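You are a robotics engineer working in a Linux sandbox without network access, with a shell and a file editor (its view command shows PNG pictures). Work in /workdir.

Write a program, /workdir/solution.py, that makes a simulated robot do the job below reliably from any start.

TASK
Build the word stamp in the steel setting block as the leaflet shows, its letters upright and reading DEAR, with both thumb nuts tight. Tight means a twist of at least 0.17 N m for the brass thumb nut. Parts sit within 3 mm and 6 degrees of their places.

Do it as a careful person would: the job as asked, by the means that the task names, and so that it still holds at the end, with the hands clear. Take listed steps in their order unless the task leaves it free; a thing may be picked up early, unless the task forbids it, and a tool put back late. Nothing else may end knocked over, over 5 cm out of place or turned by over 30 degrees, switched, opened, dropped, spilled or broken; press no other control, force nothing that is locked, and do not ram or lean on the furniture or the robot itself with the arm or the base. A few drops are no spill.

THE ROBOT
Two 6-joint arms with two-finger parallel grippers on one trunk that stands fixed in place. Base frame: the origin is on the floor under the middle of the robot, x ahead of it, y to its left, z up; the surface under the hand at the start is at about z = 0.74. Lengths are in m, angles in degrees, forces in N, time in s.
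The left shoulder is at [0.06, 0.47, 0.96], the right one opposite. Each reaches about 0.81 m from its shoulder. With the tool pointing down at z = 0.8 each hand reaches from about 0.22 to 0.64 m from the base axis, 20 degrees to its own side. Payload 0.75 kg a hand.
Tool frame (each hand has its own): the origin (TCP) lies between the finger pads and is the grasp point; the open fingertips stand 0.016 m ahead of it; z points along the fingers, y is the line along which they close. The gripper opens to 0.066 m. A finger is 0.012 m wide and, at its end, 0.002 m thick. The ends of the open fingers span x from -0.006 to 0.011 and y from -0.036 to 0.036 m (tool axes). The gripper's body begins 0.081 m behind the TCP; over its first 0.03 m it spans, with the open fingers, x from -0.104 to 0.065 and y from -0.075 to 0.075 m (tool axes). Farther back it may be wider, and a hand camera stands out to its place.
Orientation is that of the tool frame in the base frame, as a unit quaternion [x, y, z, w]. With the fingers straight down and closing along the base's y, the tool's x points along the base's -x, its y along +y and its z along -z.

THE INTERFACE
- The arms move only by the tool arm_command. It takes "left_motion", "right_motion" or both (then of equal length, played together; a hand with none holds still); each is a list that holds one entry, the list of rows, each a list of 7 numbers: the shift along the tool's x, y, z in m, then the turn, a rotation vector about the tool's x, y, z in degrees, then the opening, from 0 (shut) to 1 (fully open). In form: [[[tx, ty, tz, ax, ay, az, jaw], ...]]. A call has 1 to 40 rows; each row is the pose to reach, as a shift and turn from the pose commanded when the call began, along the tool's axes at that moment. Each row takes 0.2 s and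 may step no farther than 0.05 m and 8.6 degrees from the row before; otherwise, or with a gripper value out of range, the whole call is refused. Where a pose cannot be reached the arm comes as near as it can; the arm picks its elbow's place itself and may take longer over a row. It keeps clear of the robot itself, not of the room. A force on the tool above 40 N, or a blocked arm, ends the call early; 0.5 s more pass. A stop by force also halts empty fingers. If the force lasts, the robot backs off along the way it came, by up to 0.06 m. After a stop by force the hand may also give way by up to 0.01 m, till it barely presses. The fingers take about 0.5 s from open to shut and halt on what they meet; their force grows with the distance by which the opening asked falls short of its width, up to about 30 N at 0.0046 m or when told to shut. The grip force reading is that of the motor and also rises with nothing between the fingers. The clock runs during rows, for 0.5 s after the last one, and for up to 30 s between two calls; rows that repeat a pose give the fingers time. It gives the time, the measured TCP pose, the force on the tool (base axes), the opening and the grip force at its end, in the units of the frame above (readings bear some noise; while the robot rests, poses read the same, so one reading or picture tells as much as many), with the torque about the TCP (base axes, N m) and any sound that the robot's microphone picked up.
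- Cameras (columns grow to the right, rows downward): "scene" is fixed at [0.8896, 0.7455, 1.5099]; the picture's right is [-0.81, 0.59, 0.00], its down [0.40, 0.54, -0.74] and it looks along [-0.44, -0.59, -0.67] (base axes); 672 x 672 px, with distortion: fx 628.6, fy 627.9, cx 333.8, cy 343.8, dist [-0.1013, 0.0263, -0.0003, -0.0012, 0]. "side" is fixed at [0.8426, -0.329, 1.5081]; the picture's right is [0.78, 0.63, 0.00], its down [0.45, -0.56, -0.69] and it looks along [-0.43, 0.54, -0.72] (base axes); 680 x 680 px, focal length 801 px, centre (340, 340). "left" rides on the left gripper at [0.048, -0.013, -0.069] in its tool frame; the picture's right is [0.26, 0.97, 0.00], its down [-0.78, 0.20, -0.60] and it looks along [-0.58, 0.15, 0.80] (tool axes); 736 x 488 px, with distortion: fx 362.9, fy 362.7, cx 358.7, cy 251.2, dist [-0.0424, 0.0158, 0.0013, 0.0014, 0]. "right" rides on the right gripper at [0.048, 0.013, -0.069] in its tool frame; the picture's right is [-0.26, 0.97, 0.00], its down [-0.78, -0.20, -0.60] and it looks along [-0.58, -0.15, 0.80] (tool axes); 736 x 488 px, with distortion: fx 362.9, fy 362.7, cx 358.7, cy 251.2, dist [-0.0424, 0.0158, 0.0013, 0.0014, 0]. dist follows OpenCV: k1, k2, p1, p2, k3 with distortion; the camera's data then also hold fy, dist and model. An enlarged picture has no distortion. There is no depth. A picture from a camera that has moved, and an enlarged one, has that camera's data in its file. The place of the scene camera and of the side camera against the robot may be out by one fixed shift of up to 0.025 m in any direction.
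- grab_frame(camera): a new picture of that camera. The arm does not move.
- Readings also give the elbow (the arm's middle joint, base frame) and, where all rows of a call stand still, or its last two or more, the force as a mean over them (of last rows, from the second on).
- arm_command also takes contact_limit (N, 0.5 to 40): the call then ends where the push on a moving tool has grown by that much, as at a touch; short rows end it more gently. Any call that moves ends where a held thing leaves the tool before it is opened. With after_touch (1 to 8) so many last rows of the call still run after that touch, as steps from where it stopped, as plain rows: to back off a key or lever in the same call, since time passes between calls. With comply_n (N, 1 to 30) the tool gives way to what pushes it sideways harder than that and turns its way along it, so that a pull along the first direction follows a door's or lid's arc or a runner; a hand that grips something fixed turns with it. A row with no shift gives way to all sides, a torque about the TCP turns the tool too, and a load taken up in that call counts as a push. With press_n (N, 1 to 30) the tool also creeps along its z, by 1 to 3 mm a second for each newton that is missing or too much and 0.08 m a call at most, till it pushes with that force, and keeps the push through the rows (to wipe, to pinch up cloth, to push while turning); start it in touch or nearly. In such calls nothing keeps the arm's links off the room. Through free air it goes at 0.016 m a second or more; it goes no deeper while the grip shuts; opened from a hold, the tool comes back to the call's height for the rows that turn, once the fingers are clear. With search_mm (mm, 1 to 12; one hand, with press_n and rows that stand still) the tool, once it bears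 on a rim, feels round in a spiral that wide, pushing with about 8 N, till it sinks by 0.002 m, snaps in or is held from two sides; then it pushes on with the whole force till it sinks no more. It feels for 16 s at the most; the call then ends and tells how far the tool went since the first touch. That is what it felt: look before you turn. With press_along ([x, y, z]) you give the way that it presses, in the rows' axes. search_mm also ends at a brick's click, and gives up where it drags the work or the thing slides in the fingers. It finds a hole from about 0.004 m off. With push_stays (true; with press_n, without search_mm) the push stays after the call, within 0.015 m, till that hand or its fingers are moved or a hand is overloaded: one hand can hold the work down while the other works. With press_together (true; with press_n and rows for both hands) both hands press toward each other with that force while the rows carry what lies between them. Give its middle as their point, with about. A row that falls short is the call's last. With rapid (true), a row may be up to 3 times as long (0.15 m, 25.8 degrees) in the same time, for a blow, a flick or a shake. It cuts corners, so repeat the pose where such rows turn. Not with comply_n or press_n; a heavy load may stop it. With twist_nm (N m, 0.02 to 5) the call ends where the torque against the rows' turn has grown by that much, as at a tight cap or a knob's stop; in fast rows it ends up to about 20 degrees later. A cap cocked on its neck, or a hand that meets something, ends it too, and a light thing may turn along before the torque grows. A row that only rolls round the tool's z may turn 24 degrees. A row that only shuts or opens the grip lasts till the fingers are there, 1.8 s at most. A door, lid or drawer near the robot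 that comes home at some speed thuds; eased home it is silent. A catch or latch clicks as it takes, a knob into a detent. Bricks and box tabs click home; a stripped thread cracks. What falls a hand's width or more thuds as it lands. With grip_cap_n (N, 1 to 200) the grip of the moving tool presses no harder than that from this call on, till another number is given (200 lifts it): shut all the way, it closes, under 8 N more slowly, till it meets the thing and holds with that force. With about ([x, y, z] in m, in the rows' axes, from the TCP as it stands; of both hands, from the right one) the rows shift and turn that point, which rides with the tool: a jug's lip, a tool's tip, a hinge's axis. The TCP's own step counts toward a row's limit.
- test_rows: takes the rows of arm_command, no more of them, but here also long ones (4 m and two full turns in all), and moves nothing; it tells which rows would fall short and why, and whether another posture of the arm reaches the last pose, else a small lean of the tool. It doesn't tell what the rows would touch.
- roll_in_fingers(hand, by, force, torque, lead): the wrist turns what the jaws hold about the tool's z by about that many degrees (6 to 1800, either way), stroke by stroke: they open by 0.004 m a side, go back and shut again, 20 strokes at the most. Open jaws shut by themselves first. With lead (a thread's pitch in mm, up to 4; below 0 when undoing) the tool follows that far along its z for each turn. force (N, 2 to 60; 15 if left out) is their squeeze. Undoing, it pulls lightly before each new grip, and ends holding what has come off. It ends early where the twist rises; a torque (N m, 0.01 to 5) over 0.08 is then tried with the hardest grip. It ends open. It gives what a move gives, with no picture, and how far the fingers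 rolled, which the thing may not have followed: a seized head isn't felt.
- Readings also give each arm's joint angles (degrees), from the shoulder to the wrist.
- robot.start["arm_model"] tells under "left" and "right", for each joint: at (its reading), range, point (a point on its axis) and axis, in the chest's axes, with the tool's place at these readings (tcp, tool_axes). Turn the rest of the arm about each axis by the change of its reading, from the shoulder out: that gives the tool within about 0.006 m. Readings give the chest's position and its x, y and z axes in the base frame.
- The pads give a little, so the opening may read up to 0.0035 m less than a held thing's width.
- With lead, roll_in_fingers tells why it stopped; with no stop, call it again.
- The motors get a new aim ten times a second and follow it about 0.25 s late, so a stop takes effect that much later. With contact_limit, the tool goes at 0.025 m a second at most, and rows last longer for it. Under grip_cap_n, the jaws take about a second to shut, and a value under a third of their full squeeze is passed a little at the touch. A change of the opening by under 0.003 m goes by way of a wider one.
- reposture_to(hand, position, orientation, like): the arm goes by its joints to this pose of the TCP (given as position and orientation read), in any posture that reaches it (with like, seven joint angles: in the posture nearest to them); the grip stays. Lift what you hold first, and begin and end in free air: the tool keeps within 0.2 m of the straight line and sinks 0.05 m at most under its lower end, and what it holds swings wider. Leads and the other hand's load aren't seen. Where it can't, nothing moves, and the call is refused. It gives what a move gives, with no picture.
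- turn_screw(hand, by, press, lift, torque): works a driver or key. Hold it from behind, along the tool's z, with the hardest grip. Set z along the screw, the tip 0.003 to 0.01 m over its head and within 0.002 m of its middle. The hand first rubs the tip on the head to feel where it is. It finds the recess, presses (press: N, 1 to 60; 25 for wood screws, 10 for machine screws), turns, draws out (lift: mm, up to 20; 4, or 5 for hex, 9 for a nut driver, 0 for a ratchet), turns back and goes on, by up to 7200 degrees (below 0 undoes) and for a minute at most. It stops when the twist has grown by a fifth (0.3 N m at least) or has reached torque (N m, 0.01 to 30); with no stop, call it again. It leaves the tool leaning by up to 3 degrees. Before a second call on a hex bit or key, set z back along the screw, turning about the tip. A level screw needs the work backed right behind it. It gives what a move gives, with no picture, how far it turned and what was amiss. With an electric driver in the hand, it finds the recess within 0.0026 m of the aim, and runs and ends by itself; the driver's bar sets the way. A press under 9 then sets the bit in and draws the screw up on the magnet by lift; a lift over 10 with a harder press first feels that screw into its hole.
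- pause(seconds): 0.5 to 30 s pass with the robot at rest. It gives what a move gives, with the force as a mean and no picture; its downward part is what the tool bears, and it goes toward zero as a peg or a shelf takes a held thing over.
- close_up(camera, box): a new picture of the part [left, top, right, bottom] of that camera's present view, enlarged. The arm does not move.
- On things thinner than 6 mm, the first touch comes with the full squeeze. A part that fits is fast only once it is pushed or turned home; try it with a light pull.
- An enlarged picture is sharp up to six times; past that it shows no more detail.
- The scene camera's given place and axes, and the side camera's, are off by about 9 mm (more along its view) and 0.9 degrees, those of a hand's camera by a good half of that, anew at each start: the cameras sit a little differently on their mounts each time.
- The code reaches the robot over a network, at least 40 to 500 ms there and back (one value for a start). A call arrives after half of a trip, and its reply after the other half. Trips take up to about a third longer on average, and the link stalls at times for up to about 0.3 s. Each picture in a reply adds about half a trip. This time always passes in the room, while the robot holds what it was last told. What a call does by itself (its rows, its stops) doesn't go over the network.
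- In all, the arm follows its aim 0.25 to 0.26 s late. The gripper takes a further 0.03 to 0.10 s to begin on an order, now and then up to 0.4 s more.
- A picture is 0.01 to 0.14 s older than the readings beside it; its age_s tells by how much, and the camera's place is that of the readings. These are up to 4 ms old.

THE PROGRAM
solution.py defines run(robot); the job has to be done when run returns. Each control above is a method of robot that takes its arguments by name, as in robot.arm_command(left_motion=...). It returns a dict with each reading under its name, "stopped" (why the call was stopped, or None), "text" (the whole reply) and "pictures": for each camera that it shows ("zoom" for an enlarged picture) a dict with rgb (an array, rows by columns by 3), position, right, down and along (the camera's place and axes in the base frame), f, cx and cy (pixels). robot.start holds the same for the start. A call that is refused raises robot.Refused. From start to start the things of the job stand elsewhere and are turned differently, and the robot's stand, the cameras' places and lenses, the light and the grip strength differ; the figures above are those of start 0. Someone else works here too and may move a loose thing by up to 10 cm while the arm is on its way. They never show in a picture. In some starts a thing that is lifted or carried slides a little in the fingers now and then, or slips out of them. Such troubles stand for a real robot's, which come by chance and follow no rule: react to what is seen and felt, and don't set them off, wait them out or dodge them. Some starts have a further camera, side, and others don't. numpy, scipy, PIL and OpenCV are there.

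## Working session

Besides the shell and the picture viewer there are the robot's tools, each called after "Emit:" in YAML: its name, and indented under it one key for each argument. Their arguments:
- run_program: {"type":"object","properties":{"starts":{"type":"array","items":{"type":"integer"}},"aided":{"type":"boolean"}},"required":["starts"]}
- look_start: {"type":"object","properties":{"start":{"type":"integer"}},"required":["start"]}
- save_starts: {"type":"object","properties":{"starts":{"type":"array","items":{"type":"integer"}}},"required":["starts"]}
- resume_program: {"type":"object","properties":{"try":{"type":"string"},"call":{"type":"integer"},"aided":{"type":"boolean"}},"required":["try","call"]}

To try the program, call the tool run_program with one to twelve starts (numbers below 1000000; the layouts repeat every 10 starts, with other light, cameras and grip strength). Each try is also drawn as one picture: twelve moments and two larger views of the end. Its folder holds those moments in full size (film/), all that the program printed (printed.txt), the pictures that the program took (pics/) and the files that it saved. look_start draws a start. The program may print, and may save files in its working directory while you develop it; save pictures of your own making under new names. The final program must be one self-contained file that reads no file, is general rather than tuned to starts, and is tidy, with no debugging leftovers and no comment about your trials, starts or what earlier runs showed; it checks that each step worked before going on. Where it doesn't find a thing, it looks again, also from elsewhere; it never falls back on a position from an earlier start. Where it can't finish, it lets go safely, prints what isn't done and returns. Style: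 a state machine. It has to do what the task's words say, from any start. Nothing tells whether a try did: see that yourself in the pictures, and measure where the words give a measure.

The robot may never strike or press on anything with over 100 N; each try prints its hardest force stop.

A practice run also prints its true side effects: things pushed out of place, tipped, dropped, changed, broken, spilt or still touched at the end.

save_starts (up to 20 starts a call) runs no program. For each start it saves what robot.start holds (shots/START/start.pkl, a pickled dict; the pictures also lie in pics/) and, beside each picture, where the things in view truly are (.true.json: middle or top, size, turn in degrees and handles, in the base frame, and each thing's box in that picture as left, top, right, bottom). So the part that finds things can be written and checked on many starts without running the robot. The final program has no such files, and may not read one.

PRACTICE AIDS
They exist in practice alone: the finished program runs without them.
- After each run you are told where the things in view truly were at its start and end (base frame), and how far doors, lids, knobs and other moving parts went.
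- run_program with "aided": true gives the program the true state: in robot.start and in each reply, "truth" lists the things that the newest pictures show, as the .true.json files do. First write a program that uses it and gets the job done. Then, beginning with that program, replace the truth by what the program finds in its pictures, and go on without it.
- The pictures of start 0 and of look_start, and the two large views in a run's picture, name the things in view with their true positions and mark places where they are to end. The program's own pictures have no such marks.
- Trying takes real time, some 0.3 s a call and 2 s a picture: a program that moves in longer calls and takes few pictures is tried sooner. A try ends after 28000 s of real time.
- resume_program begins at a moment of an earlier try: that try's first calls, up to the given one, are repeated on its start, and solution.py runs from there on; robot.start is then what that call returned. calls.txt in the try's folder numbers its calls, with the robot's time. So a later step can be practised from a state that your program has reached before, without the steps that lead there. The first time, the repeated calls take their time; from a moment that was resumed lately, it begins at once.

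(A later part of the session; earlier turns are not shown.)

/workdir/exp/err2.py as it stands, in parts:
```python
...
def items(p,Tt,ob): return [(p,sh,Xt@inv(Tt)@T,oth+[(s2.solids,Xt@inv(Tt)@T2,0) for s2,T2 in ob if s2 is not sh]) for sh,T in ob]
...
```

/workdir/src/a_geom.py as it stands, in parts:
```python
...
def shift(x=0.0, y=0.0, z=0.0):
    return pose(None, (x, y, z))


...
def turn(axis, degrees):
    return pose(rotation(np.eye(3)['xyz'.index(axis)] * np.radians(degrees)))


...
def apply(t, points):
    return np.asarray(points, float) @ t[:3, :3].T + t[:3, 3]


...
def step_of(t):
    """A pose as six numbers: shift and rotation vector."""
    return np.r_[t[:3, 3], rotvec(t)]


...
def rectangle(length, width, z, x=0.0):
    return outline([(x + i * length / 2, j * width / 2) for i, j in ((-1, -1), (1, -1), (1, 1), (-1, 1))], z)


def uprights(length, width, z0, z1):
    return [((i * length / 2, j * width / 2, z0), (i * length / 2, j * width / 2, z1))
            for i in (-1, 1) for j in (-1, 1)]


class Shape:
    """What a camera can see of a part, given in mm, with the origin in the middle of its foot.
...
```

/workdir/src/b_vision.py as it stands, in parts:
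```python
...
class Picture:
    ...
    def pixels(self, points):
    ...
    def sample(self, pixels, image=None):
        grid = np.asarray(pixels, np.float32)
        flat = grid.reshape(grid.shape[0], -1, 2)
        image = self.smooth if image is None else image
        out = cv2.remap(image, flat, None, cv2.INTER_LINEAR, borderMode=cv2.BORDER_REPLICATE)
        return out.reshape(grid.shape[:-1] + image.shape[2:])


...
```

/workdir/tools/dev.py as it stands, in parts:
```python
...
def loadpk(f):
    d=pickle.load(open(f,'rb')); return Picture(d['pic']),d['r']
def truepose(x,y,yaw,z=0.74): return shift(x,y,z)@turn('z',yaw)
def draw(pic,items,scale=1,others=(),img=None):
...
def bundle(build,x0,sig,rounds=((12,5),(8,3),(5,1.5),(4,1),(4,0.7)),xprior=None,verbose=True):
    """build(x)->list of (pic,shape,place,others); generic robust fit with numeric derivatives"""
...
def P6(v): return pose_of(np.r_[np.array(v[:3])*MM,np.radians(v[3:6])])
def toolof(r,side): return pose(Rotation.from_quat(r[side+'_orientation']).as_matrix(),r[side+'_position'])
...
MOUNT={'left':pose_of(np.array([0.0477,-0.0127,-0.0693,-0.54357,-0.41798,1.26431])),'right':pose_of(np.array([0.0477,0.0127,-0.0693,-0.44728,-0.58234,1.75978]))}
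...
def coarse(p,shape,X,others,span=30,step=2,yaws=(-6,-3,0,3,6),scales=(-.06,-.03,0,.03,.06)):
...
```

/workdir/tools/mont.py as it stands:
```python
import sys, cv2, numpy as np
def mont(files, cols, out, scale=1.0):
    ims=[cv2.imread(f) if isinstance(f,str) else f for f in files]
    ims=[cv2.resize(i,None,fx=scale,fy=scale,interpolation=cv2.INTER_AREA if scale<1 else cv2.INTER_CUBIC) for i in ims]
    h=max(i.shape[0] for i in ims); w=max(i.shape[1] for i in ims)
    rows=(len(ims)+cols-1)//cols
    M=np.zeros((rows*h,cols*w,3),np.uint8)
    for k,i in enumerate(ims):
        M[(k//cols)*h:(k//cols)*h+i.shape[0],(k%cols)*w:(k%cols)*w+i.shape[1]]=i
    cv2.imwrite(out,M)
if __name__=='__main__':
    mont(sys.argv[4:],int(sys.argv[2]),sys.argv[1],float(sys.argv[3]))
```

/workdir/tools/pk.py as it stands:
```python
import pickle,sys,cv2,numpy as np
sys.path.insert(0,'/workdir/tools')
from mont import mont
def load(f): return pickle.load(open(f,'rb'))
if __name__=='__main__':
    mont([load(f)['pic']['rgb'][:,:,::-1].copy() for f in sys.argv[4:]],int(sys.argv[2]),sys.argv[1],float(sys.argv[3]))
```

```bash
cd /workdir; cat exp/dims.py; cat exp/fing.py; cat exp/err3.py; cat solution.py | tail -60; ls runs/008_start12 shots/0 shots/0/pics; cat shots/0/pics/000_scene.true.json
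```

```text
exec(open('/workdir/tools/dev.py').read())
def walls(L,W,l,w,z0,z1):
    return [box(-L/2,L/2,w/2,W/2,z0,z1),box(-L/2,L/2,-W/2,-w/2,z0,z1),box(l/2,L/2,-W/2,W/2,z0,z1),box(-L/2,-l/2,-W/2,W/2,z0,z1)]
BS=walls(160,62,131,39,2,16)+[box(-80,80,-31,31,2,9)]
def block(d):
    zb,pl,pw,zf,il,iw=d
    return Shape(rectangle(160,62,16)+rectangle(160,62,zb)+uprights(160,62,zb,16)+rectangle(pl,pw,16)+rectangle(il,iw,zf),solids=BS)
FS=[box(-65,65,-19,19,0,13),drum(54,3,0,44),drum(-54,3,0,44)]
def frame(d):
    h,pitch,wl,ww,sx,sr,zt,rt=d
    L=rectangle(130,38,h)+rectangle(130,38,0)+uprights(130,38,0,h)
    for k in (-1.5,-.5,.5,1.5): L+=rectangle(wl,ww,h,k*pitch)
    return Shape(L,rods=[(s*sx,sr,h+2,36) for s in(-1,1)],solids=[box(-65,65,-19,19,0,h-.2)]+FS[1:])
def handle(d):
    h,hx,hr,bz,br=d
    return Shape(rectangle(130,28,h)+rectangle(130,28,0)+uprights(130,28,0,h),rings=[(s*hx,h,hr) for s in(-1,1)],solids=[box(-65,65,-14,14,0,h-.2),drum(0,10,0,35),drum(0,14,33,57)])
def nut(d):
    r,hr,ro,zb=d
    return Shape(rings=[(0,14,r),(0,14,hr)],rods=[(0,ro,5,13)],solids=[drum(0,12,2,14)])
D={'11':(4.172,2.326,1.724,-0.208,0.324,0.521),'6L':(0.049,1.142,2.339,-0.236,0.153,0.139),'6R':(2.351,-2.336,-0.224,0.475,-0.509,0.536)}
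def hand(f,key,T):
    p,r=loadpk(f); side='right' if key=='6R' else 'left'
    X=inv(MOUNT[side])@P6(D[key]); return p,X@inv(toolof(r,side))@T,[(devfingers(r[side+'_gripper_width']*1e3),X,1*MM)]
def fixed(f,T):
    p=loadpic('runs/002_start16/pics/'+f); return p,inv(p.given)@T,[]
def go(builder,d0,sd0,obs,out):
    X=[coarse(p,builder(d0),x,o,scales=(-.06,-.03,0,.03,.06) if o else (0,.02),span=40 if not o else 24) for p,x,o in obs]; n=len(d0)
    build=lambda x:[(p,sh,X[i]@P6(x[n+6*i:n+6*i+6]),o) for sh in [builder(x[:n])] for i,(p,_,o) in enumerate(obs)]
    x0=np.r_[d0,np.zeros(6*len(obs))]
    x,sd=bundle(build,x0,[1e-3]*n+[8,8,8,3,3,3]*len(obs),rounds=((20,8),(12,5),(8,3)))
    x,sd=bundle(build,x,list(sd0)+[8,8,8,3,3,3]*len(obs),rounds=((10,4),(8,3),(5,1.5),(4,1),(4,1)),xprior=x0)
    print(builder.__name__,x[:n],sd[:n])
    it=build(x); mont([draw(p,[(s,T)],others=o) for p,s,T,o in it[:4]],2,out,.85)
    return it
A='runs/004_start11/';B='runs/006_start6/'
if __name__=='__main__':
  b1,b6=truepose(.456,.107,-94),truepose(.474,.081,-65)
  go(block,[2,132,41,10,86,22],[2]*6,[hand(A+'zblk.pkl','11',b1),hand(B+'blk1.pkl','6L',b6),fixed('006_zoom',b6),hand(A+'blk01.pkl','11',b1),hand(A+'blk04.pkl','11',b1),hand(A+'blk15.pkl','11',b1)],'view/a.png')
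  f6=truepose(.366,.163,-89)
  go(frame,[13,21,19,19.5,54,3,50,1.5],[2]*8,[hand(B+'fr1.pkl','6L',f6),hand(B+'fr2.pkl','6L',f6),fixed('005_zoom',f6),fixed('008_zoom',f6)],'view/b.png')
  h1,h6=truepose(.308,.11,-100),truepose(.292,.038,-107)
  go(handle,[10,54,3.5,44,13],[2]*5,[hand(A+'zhan.pkl','11',h1),hand(B+'han1.pkl','6L',h6),fixed('007_zoom',h6)],'view/c.png')
exec(open('/workdir/tools/dev.py').read())
import itertools
for s in range(20):
    d=pickle.load(open(f'shots/{s}/start.pkl','rb')); m=step_of(inv(toolof(d,'left'))@Picture(d['pictures']['left']).given)
    if abs(m[0]-.0477)>.001: print('odd',s,m,d['left_position'],d['pictures']['left']['position'])
def fingers(g,w):
    x1,x2,zt,t,sxp,sxm,sin_,sout,y0=g
    L=[];S=[]
    for sg in (-1,1):
        P=lambda x,y,z:(x,sg*(w/2+y0+y),z)
        h=40
        a,b,c,e=P(x1,0,zt),P(x1,t,zt),P(x2,0,zt),P(x2,t,zt)
        A,B,C,E=P(x1+sxp*h/10,sin_*h/10,zt-h),P(x1+sxp*h/10,t+sout*h/10,zt-h),P(x2-sxm*h/10,sin_*h/10,zt-h),P(x2-sxm*h/10,t+sout*h/10,zt-h)
        L+=[(a,b),(a,c),(b,B),(c,C)]
    return Shape(L)
R='runs/006_start6/'
groups=[[(R+f'jaw{k}{j}.pkl','left') for j in('100','080','060','045','030') for k in ('','z')],[(R+f'rjaw{j}.pkl','right') for j in('100','060','030')],[(f'runs/004_start11/{n}.pkl','left') for n in('jaw60','jaw35','blk00','blk05')]]
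G=[]
for g in groups:
    o=[]
    for f,side in g:
        p,r=loadpk(f); o.append((p,inv(p.given)@toolof(r,side),r[side+'_gripper_width']*1e3))
    G.append(o)
def build(x):
    return [(p,fingers(x[:9],w),X@P6(x[9+6*i:15+6*i]),[]) for i,o in enumerate(G) for p,X,w in o]
def init(p,X,w,g):
    sh=fingers(g,w); m,sp=sh.pieces(np.zeros(3),4*MM)
    gray=cv2.GaussianBlur(np.sqrt(p.rgb.max(2)),(0,0),2); gx=cv2.Sobel(gray,-1,1,0);gy=cv2.Sobel(gray,-1,0,1)
    best=[]
    D=np.array(list(itertools.product(np.arange(-10,10.1,1),repeat=3)))*MM
    u=p.pixels(apply(X,m[None]+D[:,None])); t=unit(p.pixels(apply(X,m+sp))-p.pixels(apply(X,m-sp)))
    s=np.abs(p.sample(u,gx)*t[:,1]-p.sample(u,gy)*t[:,0])*p.inside(u)
    return D[np.minimum(s,5).sum(1).argmax()]/MM
g0=[6,-4,16,1.5,2.5,4.4,1.3,5.5,0]
if __name__=='__main__':
  x=np.r_[g0,np.concatenate([np.r_[init(*o[0],g0),0,0,0] for o in G])]; print(x)
  x,sd=bundle(build,x,[.01,3,.01,1,2,2,2,2,2]+[4,4,4,.4,.4,.4]*len(G),rounds=((25,12),(20,8),(12,5),(8,3),(5,1.5),(4,1),(4,0.7)),xprior=np.r_[g0,np.zeros(6*len(G))])
  print(x[:9],sd[:9]);print(x[9:].reshape(-1,6),sd[9:15])
  it=build(x); mont([draw(it[k][0],[it[k][1:3]]) for k in (0,7,11,15)],2,'view/a.png',0.8)
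exec(open('/workdir/tools/dev.py').read())
from scipy.optimize import least_squares
J6=[0,1,3,4,5,6]
def fk(q,c=(0.06,0.3,0.3,0.2),sg=1):
    return (shift(.06,.47*sg,.96)@turn('z',-sg*q[0])@turn('y',q[1])@shift(c[0],0,c[1])@turn('y',q[2]-90)@shift(c[2])@turn('x',-sg*q[3])
            @turn('y',q[4])@shift(c[3])@turn('x',-sg*q[5])@turn('y',90)@turn('z',180))
for side,sg in (('left',1),('right',-1)):
    R=[loadpk(f)[1] for f in glob.glob('runs/00[467]*/*.pkl') if 'start.pkl' not in f]
    qs=np.array([r[side+'_joint angles'] for r in R])[:,J6]; Ts=[toolof(r,side) for r in R]
    f=lambda c:np.concatenate([step_of(inv(fk(q,c,sg))@T)*[1e3,1e3,1e3,57,57,57] for q,T in zip(qs,Ts)])
    s=least_squares(f,[.06,.3,.3,.2]); print(side,s.x*1e3,s.fun.reshape(-1,6).mean(0),s.fun.reshape(-1,6).std(0)); 
C=s.x
for st in ('12','22','2'):
    _,TT,_=pickle.load(open(f'exp/tt{st}.pkl','rb'))
    R=[loadpk(f'runs/007_start{st}/v%02d.pkl'%k)[1] for k in range(26)]
    qs=np.array([r['left_joint angles'] for r in R])[:,J6]; Tr=[toolof(r,'left') for r in R]
    c=shift(.4,.09,.75)
    def res(x,ext):
        out=[]
        for q,T,T0 in zip(qs,TT,Tr):
            dq=x[:6].copy()
            if ext:
                dq[1]+=x[12]*np.sin(np.radians(q[1]+11)); dq[3]+=x[13]*np.sin(np.radians(q[3])); dq[4]+=x[14]*np.radians(q[1]+q[2]+q[4]-180)
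            M=P6([x[9],x[10],0,0,0,x[11]])
            Tm=c@M@inv(c)@fk(q+dq)@inv(fk(q))@T0@shift(*x[6:9]*MM)
            e=step_of(inv(c)@T@inv(Tm)@c); out.append(np.r_[e[:3]*1e3,np.degrees(e[3:])*3])
        return np.r_[np.concatenate(out),x[9:12]/[.5,.5,.4]*.5,x[12:]*.01]
    for ext in (0,1):
        s=least_squares(res,np.zeros(15),args=(ext,),loss='soft_l1'); E=s.fun[:156].reshape(-1,6)/[1,1,1,3,3,3]
        print(st,s.x.round(2),'\n    mad',(1.48*np.median(np.abs(E),0)).round(2),'max',np.sort(np.abs(E),0)[-3].round(1))
        pic=r['pictures'][cam if box is None else 'zoom']
        pickle.dump(dict(pic=pic,r={k:v for k,v in s.r.items() if k not in('pictures',)},side=s.side),open(name+'.pkl','wb'))
        return pic
J6=[0,1,3,4,5,6]
def pose(R,p):
    T=np.eye(4);T[:3,:3]=R;T[:3,3]=p;return T
class Kin:
    def __init__(s,start,side):
        m=start['arm_model'][side]
        C=np.array(start['chest axes']); c=np.array(start['chest position'])
        C=np.eye(3); c=np.array([0,0,round(c[2],2)])
        s.q0=np.array(m['at'])[J6]; s.pt=np.array(m['point'])[J6]@C+c; s.ax=np.array(m['axis'])[J6]@C
        s.ax/=np.linalg.norm(s.ax,axis=1)[:,None]
        u,_,v=np.linalg.svd(np.array(m['tool_axes']).T)
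        s.T0=pose(u@v,np.array(m['tcp'])@C+c); s.lim=np.array(m['range'])[J6]
    def chain(s,q):
        T=np.eye(4);P=[];W=[]
        for j in range(6):
            P.append(T[:3,:3]@s.pt[j]+T[:3,3]);W.append(T[:3,:3]@s.ax[j])
            R=cv2.Rodrigues(s.ax[j]*np.radians(q[j]-s.q0[j]))[0]
            T=T@pose(R,s.pt[j]-R@s.pt[j])
        return T@s.T0,np.array(P),np.array(W)
    def fk(s,q): return s.chain(q)[0]
    def jac(s,q):
        T,P,W=s.chain(q); return np.vstack([np.cross(W,T[:3,3]-P).T,W.T])
    def ik(s,T,q):
        q=np.array(q,float)
        for i in range(60):
            F=s.fk(q); e=np.r_[T[:3,3]-F[:3,3],cv2.Rodrigues(T[:3,:3]@F[:3,:3].T)[0].ravel()]
            if np.abs(e).max()<1e-7: break
            J=s.jac(q); d=np.degrees(np.linalg.solve(J.T@J+1e-6*np.eye(6),J.T@e))
            q+=d*min(1,15/np.abs(d).max())
        return q
def rowof(Tc,T,jaw):
    D=np.linalg.inv(Tc)@T
    return [float(v) for v in [*D[:3,3],*Rot.from_matrix(D[:3,:3]).as_rotvec(degrees=True),jaw]]
def run(robot):
    A=Arm(robot,'left'); B=Arm(robot,'right')
    B.go([0.28,-0.3,1.05],DOWN,it=1)
    A.go([0.33,0.12,1.05],DOWN,it=1)
    def look(A,name,P,yaw,pitch,dist,zoom,full=True):
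        R=Rz(yaw)@Ry(pitch)@DOWN; sg=1 if A.side=='left' else -1
        al=R@np.array([-0.5,0.15*sg,0.85]); c=np.array(P)-al*dist
        p=c-R@np.array([0.048,-0.013*sg,-0.069]); p[2]=max(p[2],.83)
        A.go(p,R,it=1,hold=1)
        if full: pic=A.shot(name+'_f')
        return pic
    def zoomat(A,name,pic,P,zoom):
        v=np.array(P)-pic['position']; u=pic['cx']+pic['f']*(v@pic['right'])/(v@pic['along']);w=pic['cy']+pic['f']*(v@pic['down'])/(v@pic['along'])
        a=736/zoom/2;b=488/zoom/2; u=np.clip(u,a,736-a); w=np.clip(w,b,488-b)
        A.shot(name,[int(u-a),int(w-b),int(u+a),int(w+b)])
    O=dict(D=[0.457,-0.047,.76],E=[0.48,0.241,.76],A=[0.394,0.221,.76],R=[0.457,0.192,.76],n=[0.394,-0.058,.75],h=[.315,.123,.77])
    k=0
    for P,yaw,pitch,dist,what in (([.44,.21,.76],30,0,.22,'EAR'),([.44,.21,.76],80,-5,.22,'EAR'),([.44,.2,.76],20,25,.22,'EAR'),([.42,-.03,.76],-60,0,.2,'Dn'),([.42,-.03,.76],-30,22,.2,'Dn'),([.42,-.02,.76],-100,-20,.2,'Dn'),([.315,.123,.77],-20,-15,.2,'h'),([.315,.123,.77],-70,0,.18,'h')):
        pic=look(A,'w%d'%k,P,yaw,pitch,dist,1)
        for c in what: zoomat(A,'w%d%s'%(k,c),pic,O[c],2 if c=='h' else 4)
        k+=1
    A.go([0.30,0.15,1.0],Rz(40)@DOWN,it=1); A.shot('leaf0')
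    A.go([0.27,0.2,1.03],Rz(20)@Ry(15)@DOWN,it=1); A.shot('leaf1')
    A.go([0.40,0.12,1.0],Rz(90)@DOWN,it=1); A.shot('leaf2')
runs/008_start12:
calls.txt
film
film.png
leaf0.pkl
leaf1.pkl
leaf2.pkl
pics
printed.txt
solution.py
w0A.pkl
w0E.pkl
w0R.pkl
w0_f.pkl
w1A.pkl
w1E.pkl
w1R.pkl
w1_f.pkl
w2A.pkl
w2E.pkl
w2R.pkl
w2_f.pkl
w3D.pkl
w3_f.pkl
w3n.pkl
w4D.pkl
w4_f.pkl
w4n.pkl
w5D.pkl
w5_f.pkl
w5n.pkl
w6_f.pkl
w6h.pkl
w7_f.pkl
w7h.pkl

shots/0:
pics
start.pkl

shots/0/pics:
000_left.json
000_left.png
000_left.true.json
000_right.json
000_right.png
000_right.true.json
000_scene.json
000_scene.png
000_scene.true.json
000_side.json
000_side.png
000_side.true.json
{"time_s": 0.0, "things": [{"name": "steel setting block", "centre": [0.481, 0.105, 0.748], "size": [0.16, 0.062, 0.016], "yaw": -102.0, "tilt": 0, "foot_top_z": [0.74, 0.756], "box": [264, 340, 334, 418]}, {"name": "letter frame", "centre": [0.368, 0.1, 0.765], "size": [0.13, 0.038, 0.05], "yaw": 87.0, "tilt": 0, "foot_top_z": [0.74, 0.79], "box": [319, 314, 378, 378]}, {"name": "letter block", "centre": [0.478, 0.227, 0.756], "size": [0.02, 0.024, 0.031], "yaw": -171.0, "tilt": 0, "foot_top_z": [0.74, 0.771], "box": [333, 404, 352, 429]}, {"name": "letter block", "centre": [0.331, -0.166, 0.756], "size": [0.02, 0.024, 0.031], "yaw": -86.0, "tilt": 0, "foot_top_z": [0.74, 0.771], "box": [275, 257, 290, 277]}, {"name": "letter block", "centre": [0.314, 0.216, 0.756], "size": [0.02, 0.024, 0.031], "yaw": 6.0, "tilt": 0, "foot_top_z": [0.74, 0.771], "box": [405, 358, 424, 381]}, {"name": "letter block", "centre": [0.297, -0.02, 0.756], "size": [0.02, 0.024, 0.031], "yaw": -150.0, "tilt": 0, "foot_top_z": [0.74, 0.771], "box": [331, 287, 347, 307]}, {"name": "red stamp handle", "centre": [0.493, -0.062, 0.768], "size": [0.13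, 0.028, 0.057], "yaw": 17.0, "tilt": 0, "foot_top_z": [0.74, 0.797], "box": [211, 306, 270, 354]}, {"name": "brass thumb nut", "centre": [0.442, -0.136, 0.747], "size": [0.025, 0.025, 0.014], "yaw": -88.0, "tilt": 0, "foot_top_z": [0.74, 0.754], "box": [238, 292, 251, 303]}, {"name": "brass thumb nut", "centre": [0.289, 0.085, 0.747], "size": [0.025, 0.025, 0.014], "yaw": -176.0, "tilt": 0, "foot_top_z": [0.74, 0.754], "box": [369, 320, 383, 333]}, {"name": "stamp leaflet", "centre": [0.39, 0.479, 0.873], "size": [0.42, 0.193, 0.265], "yaw": -90.0, "tilt": 0, "foot_top_z": [0.74, 1.005], "box": [353, 301, 673, 648]}, {"name": "white end cap", "centre": [0.315, -0.215, 0.75], "size": [0.016, 0.016, 0.02], "yaw": 90.0, "tilt": 0, "foot_top_z": [0.74, 0.76], "box": [272, 251, 280, 262]}, {"name": "ink pad lid", "centre": [0.571, 0.31, 0.743], "handles": [[0.532, 0.31, 0.746]], "moves": "turns", "axis": [0.0, -1.0, 0.0], "pivot": [0.609, 0.31, 0.748], "now": 178.0, "shut_open": [0.0, 178.0], "box": [284, 449, 368, 527]}, {"name": "teal cipher disc", "centre": [0.39, -0.205, 0.746], "size": [0.048, 0.048, 0.012], "yaw": 12.0, "tilt": 0, "foot_top_z": [0.74, 0.752], "box": [237, 263, 260, 282]}, {"name": "used-up tape core", "centre": [0.545, 0.22, 0.749], "size": [0.029, 0.028, 0.019], "yaw": 90.0, "tilt": 0, "foot_top_z": [0.74, 0.759], "box": [296, 426, 315, 448]}, {"name": "paste tub", "centre": [0.58, 0.43, 0.755], "size": [0.07, 0.068, 0.03], "yaw": 90.0, "tilt": 0, "foot_top_z": [0.74, 0.77], "box": [348, 516, 401, 573]}, {"name": "glue stick cap", "centre": [0.535, 0.59, 0.822], "size": [0.025, 0.025, 0.031], "yaw": 100.0, "tilt": 0, "foot_top_z": [0.806, 0.837], "box": [480, 578, 507, 609]}]}
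```

View /workdir/start0/pics/000_scene.png

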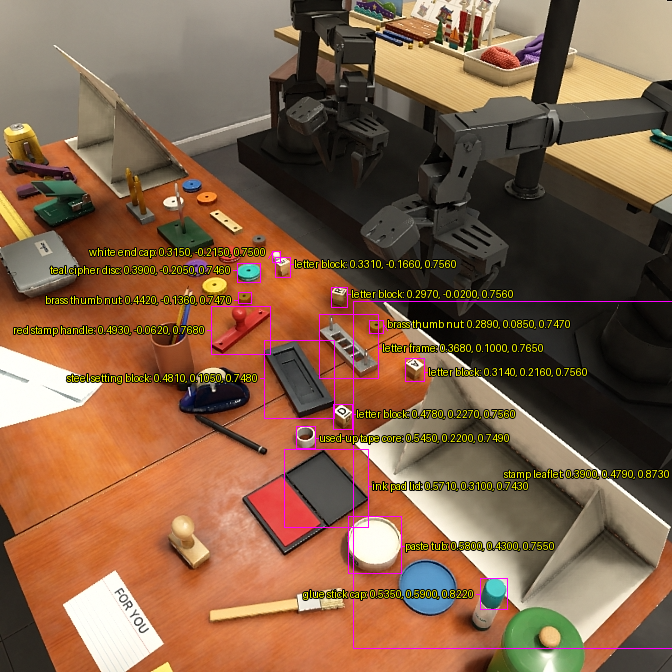

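```bash
cd /workdir; R=runs/008_start12; python tools/pk.py view/a.png 3 0.7 $R/w0E.pkl $R/w0A.pkl $R/w0R.pkl $R/w1E.pkl $R/w2A.pkl $R/w2R.pkl $R/w3D.pkl $R/w4D.pkl $R/w5D.pkl $R/w3n.pkl $R/w4n.pkl $R/w5n.pkl; python - <<'E'
import json
for s in range(10):
    T=json.load(open(f'/workdir/shots/{s}/pics/000_scene.true.json'))['things']
    print(s,' '.join('%s(%.3f,%.3f,%d)'%({'steel setting block':'B','letter frame':'F','letter block':'L','red stamp handle':'H','brass thumb nut':'N','stamp leaflet':'P'}[t['name']],*t['centre'][:2],t['yaw']) for t in T if t['name'] in('steel setting block','letter frame','letter block','red stamp handle','brass thumb nut','stamp leaflet')))
E
```

```text
0 B(0.481,0.105,-102) F(0.368,0.100,87) L(0.478,0.227,-171) L(0.331,-0.166,-86) L(0.314,0.216,6) L(0.297,-0.020,-150) H(0.493,-0.062,17) N(0.442,-0.136,-88) N(0.289,0.085,-176) P(0.390,0.479,-90)
1 B(0.456,0.107,-94) F(0.280,-0.066,-71) L(0.450,-0.036,113) L(0.439,0.238,-27) L(0.490,0.248,-174) L(0.440,0.286,-19) H(0.308,0.110,-100) N(0.319,0.267,-33) N(0.372,0.214,-50) P(0.378,0.535,-88)
2 B(0.479,0.066,-94) F(0.399,0.099,-82) L(0.457,-0.047,-80) L(0.480,0.241,49) L(0.394,0.221,143) L(0.457,0.192,176) H(0.315,0.123,-101) N(0.394,-0.058,-11) N(0.388,-0.124,-10) P(0.367,0.493,-88)
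3 B(0.485,0.052,-107) F(0.391,0.090,-86) L(0.406,-0.097,71) L(0.438,0.228,-71) L(0.301,0.188,-160) L(0.491,0.183,106) H(0.309,0.091,79) N(0.356,-0.070,106) N(0.351,-0.132,167)
4 B(0.497,0.081,-88) F(0.393,0.024,-94) L(0.516,-0.073,40) L(0.369,0.183,25) L(0.292,0.137,-59) L(0.374,0.137,114) H(0.312,0.034,63) N(0.327,-0.171,82) N(0.459,-0.100,84)
5 B(0.463,0.152,-91) F(0.363,0.139,-86) L(0.407,-0.082,69) L(0.296,0.094,25) L(0.427,0.283,115) L(0.390,0.241,1) H(0.302,-0.036,-97) N(0.461,0.028,-142) N(0.367,-0.006,-155)
6 B(0.474,0.081,-65) F(0.366,0.163,-89) L(0.318,-0.090,80) L(0.312,0.153,-144) L(0.311,0.249,-99) L(0.501,0.249,-115) H(0.292,0.038,-107) N(0.368,-0.029,172) N(0.318,-0.163,-78)
7 B(0.484,0.000,73) F(0.376,-0.013,-85) L(0.367,-0.132,178) L(0.457,0.168,-2) L(0.357,0.220,70) L(0.320,0.022,-90) H(0.298,0.152,98) N(0.374,0.097,-16) N(0.293,-0.093,112)
8 B(0.426,0.140,-123) F(0.292,-0.003,-77) L(0.395,0.329,22) L(0.503,0.303,-89) L(0.320,0.335,-1) L(0.418,0.258,48) H(0.299,0.215,-84) N(0.412,0.015,-77) N(0.517,-0.003,36) P(0.367,0.595,-91)
9 B(0.455,0.170,-90) F(0.369,0.102,-89) L(0.516,0.213,-138) L(0.376,0.332,151) L(0.418,0.019,-170) L(0.492,0.293,28) H(0.307,0.214,-98) N(0.383,-0.030,19) N(0.489,0.012,-103)
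```

View /workdir/view/a.png

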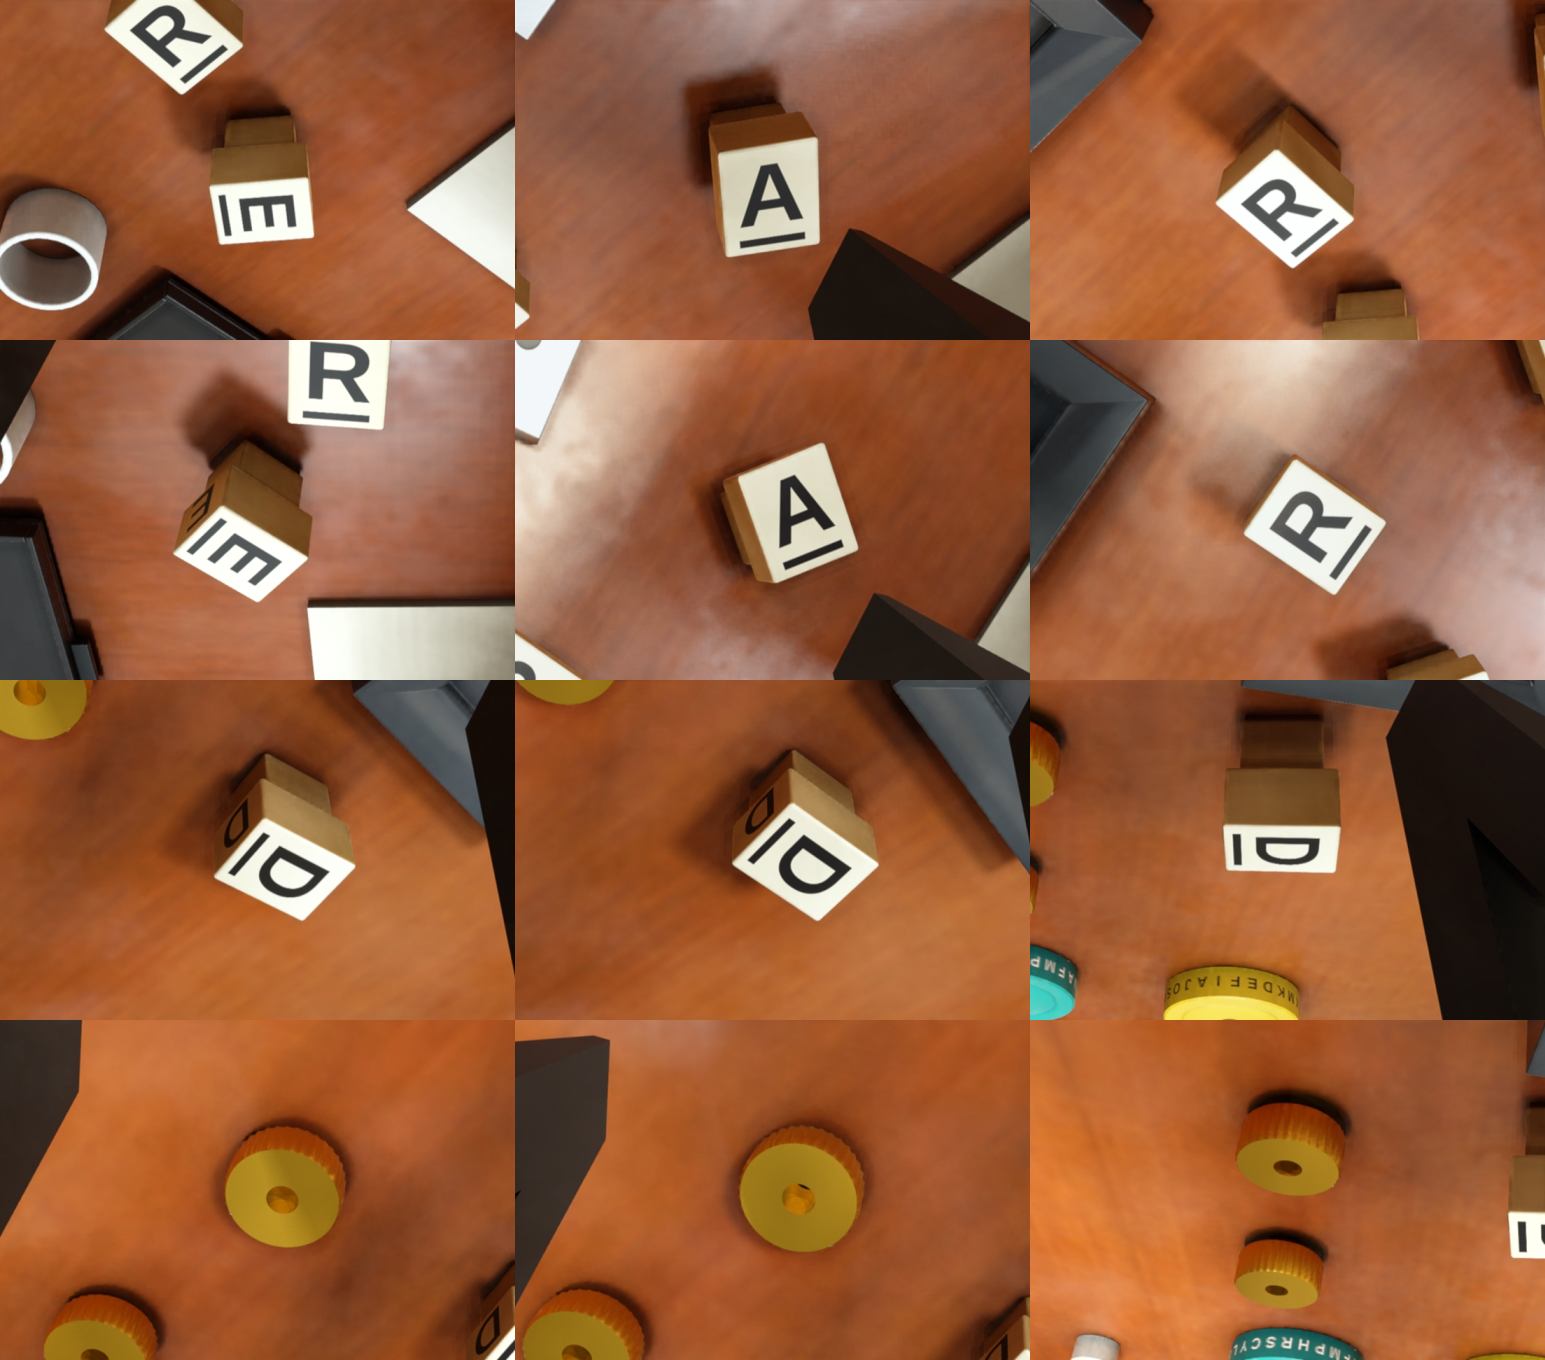

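```bash
cd /workdir; cat > exp/glyph.py <<'E'
exec(open('/workdir/tools/dev.py').read())
from scipy.optimize import least_squares
def fk(q,sg=1):
    return (shift(.06,.47*sg,.96)@turn('z',-sg*q[0])@turn('y',q[1])@shift(.05967,0,.3)@turn('y',q[2]-90)@shift(.3)@turn('x',-sg*q[3])
            @turn('y',q[4])@shift(.1997)@turn('x',-sg*q[5])@turn('y',90))
J6=[0,1,3,4,5,6]
R='runs/008_start12/'
for side,sg in (('left',1),('right',-1)):
  for f in ['runs/006_start6/rjaw100.pkl',R+'w0E.pkl',R+'w5D.pkl']:
    p,r=loadpk(f); print(side,step_of(inv(fk(np.array(r[side+'_joint angles'])[J6],sg))@toolof(r,side))*[1e3,1e3,1e3,57.3,57.3,57.3])
OFF=np.array([-.87,-.18,.2,2.4,-.27,-3.97])
def cam(r):
    q=np.array(r['left_joint angles'])[J6]
    return fk(q+OFF)@inv(fk(q))@toolof(r,'left')@shift(.00305,0,-.0013)@inv(P6((2.772,-1.902,2.317,.452,.133,.103)))@MOUNT['left']
O=dict(D=truepose(0.457,-0.047,-80),E=truepose(0.48,0.241,49),A=truepose(0.394,0.221,143),R=truepose(0.457,0.192,176))
top=Shape(rectangle(20,24,31))
ims=[];PL={}
for n in ['w3D','w4D','w0E','w1E','w2E','w0A','w2A','w1A','w0R','w2R','w1R']:
    p,r=loadpk(R+n+'.pkl'); X=inv(cam(r))@O[n[2]]
    X=coarse(p,top,X,[],span=8,step=.5,yaws=(0,),scales=(0,))
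    x,sd=bundle(lambda x:[(p,top,X@P6(x),[])],np.zeros(6),[3,3,3,.3,.3,3]); print(n,x)
    X=X@P6(x); PL[n]=(p,X)
    g=np.stack(np.meshgrid((np.arange(440)+.5)/20-11,13-(np.arange(520)+.5)/20),-1); g=np.dstack([g,np.full(g.shape[:2],31)])*MM
    ims.append(p.sample(p.pixels(apply(X,g)),p.rgb))
    if n=='w1R':break
out=[]
for c,idx in dict(D=[0,1],E=[2,3,4],A=[5,6,7],R=[8,9,10]).items():
    m=np.mean([ims[i] for i in idx],0); g=m.mean(2); g=cv2.GaussianBlur(g,(0,0),1)
    t=(np.percentile(g[40:-40,40:-40],80)+np.percentile(g[40:-40,40:-40],8))/2
    b=(g<t).astype(np.uint8); b[:35]=0;b[-35:]=0;b[:,:35]=0;b[:,-35:]=0
    im=m[:,:,::-1].astype(np.uint8).copy()
    for k in cv2.findContours(b,cv2.RETR_LIST,cv2.CHAIN_APPROX_NONE)[0]:
        a=cv2.approxPolyDP(k,3.5,True)[:,0]; cv2.polylines(im,[a],True,(0,0,255),1)
        print(c,[(round((u+.5)/20-11,1),round(13-(v+.5)/20,1)) for u,v in a.tolist()])
    out.append(im)
mont(out,4,'view/a.png',0.8)
def letter(d):
    zh,sw,sl,z0=d
    return Shape(rectangle(20,24,31)+rectangle(20,24,zh)+uprights(20,24,zh,31)+uprights(sw,sl,z0,zh)+rectangle(sw,sl,z0),solids=[box(-10,10,-12,12,zh,31),box(-sw/2,sw/2,-sl/2,sl/2,0,zh)])
p,r=loadpk(R+'w5D.pkl'); X=inv(cam(r))@O['D']; X=coarse(p,top,X,[],span=8,step=.5,yaws=(0,),scales=(0,)); PL['w5D']=(p,X)
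N=list(PL)
b=lambda x:[(PL[n][0],sh,PL[n][1]@P6(x[4+6*i:10+6*i]),[]) for sh in [letter(x[:4])] for i,n in enumerate(N)]
x,sd=bundle(b,np.r_[16,16,17,2,np.zeros(6*len(N))],[2,2,2,2]+[1,1,1,.3,.3,1]*len(N)); print(x[:4],sd[:4])
it=b(x); mont([draw(it[k][0],[it[k][1:3]])[100:420,200:540] for k in (0,2,3,5,8,11)],3,'view/b.png',1.4)
E
python exp/glyph.py
```

```text
left [ 0.156  0.166 -0.39  -0.067 -0.102 -0.011]
left [-0.075  0.472  0.518 -0.094  0.018 -0.076]
left [-0.313 -0.39   0.353  0.048 -0.1   -0.036]
right [-0.379 -0.173 -0.153 -0.    -0.074  0.094]
right [ 0.091 -0.229  0.639  0.034  0.065 -0.05 ]
right [-0.004 -0.286 -0.    -0.027 -0.015  0.065]
n 50 inl 1.0 rms 0.18
w3D [ 0.108  0.859 -1.231  0.532  0.822  0.988]
n 52 inl 1.0 rms 0.25
w4D [ 0.92   1.472 -2.436  0.663  0.88   0.855]
n 44 inl 0.98 rms 0.2
w0E [ 0.032 -0.028 -0.742 -0.02   0.651  0.59 ]
n 48 inl 1.0 rms 0.16
w1E [ 0.183  0.499 -0.914  0.413  0.684  0.967]
n 48 inl 0.73 rms 0.27
w2E [ 0.251  0.245 -0.625 -0.013  0.195  0.787]
n 50 inl 0.78 rms 0.16
w0A [ 0.525 -2.131 -4.365 -0.031  0.013  0.358]
n 48 inl 0.71 rms 0.36
w2A [-0.383 -0.254 -0.313 -0.064  0.244  0.175]
n 48 inl 1.0 rms 0.16
w1A [-0.224 -0.423 -0.376 -0.437  0.607  0.018]
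n 48 inl 1.0 rms 0.31
w0R [-0.422 -0.717 -1.418 -0.603 -0.811  0.857]
n 50 inl 0.72 rms 0.16
w2R [-0.013  0.23   0.03  -0.017 -0.009  0.471]
n 54 inl 0.72 rms 0.2
w1R [-0.006 -0.035  0.189 -0.052  0.153  0.325]
D [(-6.5, -8.3), (-6.4, -9.8), (7.0, -9.7), (6.9, -8.3)]
D [(-2.4, 6.1), (-0.1, 6.1), (1.5, 5.8), (2.3, 5.3), (3.4, 4.0), (3.8, 2.6), (3.6, 0.1), (2.9, -1.5), (1.5, -2.6), (-0.8, -3.0), (-2.7, -2.8), (-2.7, 5.8)]
D [(-5.2, 8.1), (-5.4, -4.8), (0.8, -4.9), (2.6, -4.5), (4.2, -3.6), (5.9, -1.4), (6.4, 0.8), (6.2, 3.7), (5.0, 6.0), (3.8, 7.1), (1.9, 7.8), (-0.7, 8.1)]
E [(-6.6, -8.7), (-6.6, -9.9), (-6.2, -10.1), (6.4, -10.1), (6.9, -9.8), (6.9, -8.7), (6.5, -8.5), (-6.3, -8.4)]
E [(-4.8, 7.9), (-4.9, -5.0), (-2.8, -5.2), (5.7, -5.1), (5.9, -3.8), (5.7, -3.2), (-1.7, -3.2), (-2.3, -2.9), (-2.3, 0.0), (-2.1, 0.4), (4.6, 0.4), (4.9, 0.7), (4.9, 2.2), (4.7, 2.4), (-2.1, 2.6), (-2.2, 5.6), (-1.5, 5.9), (5.1, 5.9), (5.5, 6.2), (5.5, 7.8)]
A [(-6.5, -9.2), (-6.3, -10.2), (6.8, -10.2), (6.9, -10.0), (6.7, -8.7), (-6.3, -8.7)]
A [(0.2, 5.5), (0.5, 5.2), (2.1, 0.5), (1.9, -0.1), (-1.6, 0.1)]
A [(-1.3, 7.7), (-6.1, -5.3), (-3.6, -5.3), (-2.2, -2.0), (2.7, -2.0), (4.1, -5.3), (6.3, -5.4), (6.5, -5.1), (1.9, 7.6)]
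R [(-6.9, -8.9), (-6.9, -10.1), (-6.3, -10.2), (6.3, -10.2), (6.6, -10.0), (6.4, -8.6), (-6.3, -8.6)]
R [(-3.1, 5.3), (-2.5, 5.7), (1.9, 5.5), (2.9, 4.6), (3.0, 3.0), (2.4, 2.2), (1.5, 1.8), (-2.9, 1.8), (-3.1, 2.0)]
R [(-5.6, 7.6), (-5.7, -5.2), (-3.4, -5.4), (-3.1, -5.1), (-3.1, -0.8), (-2.9, -0.5), (0.0, -0.3), (0.5, -0.6), (3.4, -5.3), (6.1, -5.3), (6.0, -4.7), (3.0, -0.1), (4.9, 1.3), (5.6, 2.7), (5.7, 4.6), (5.0, 6.2), (4.1, 7.0), (2.1, 7.7), (-5.2, 7.8)]
n 1439 inl 0.77 rms 0.28
[16.852 15.899 17.944  2.518] [0.032 0.043 0.032 0.05 ]
```

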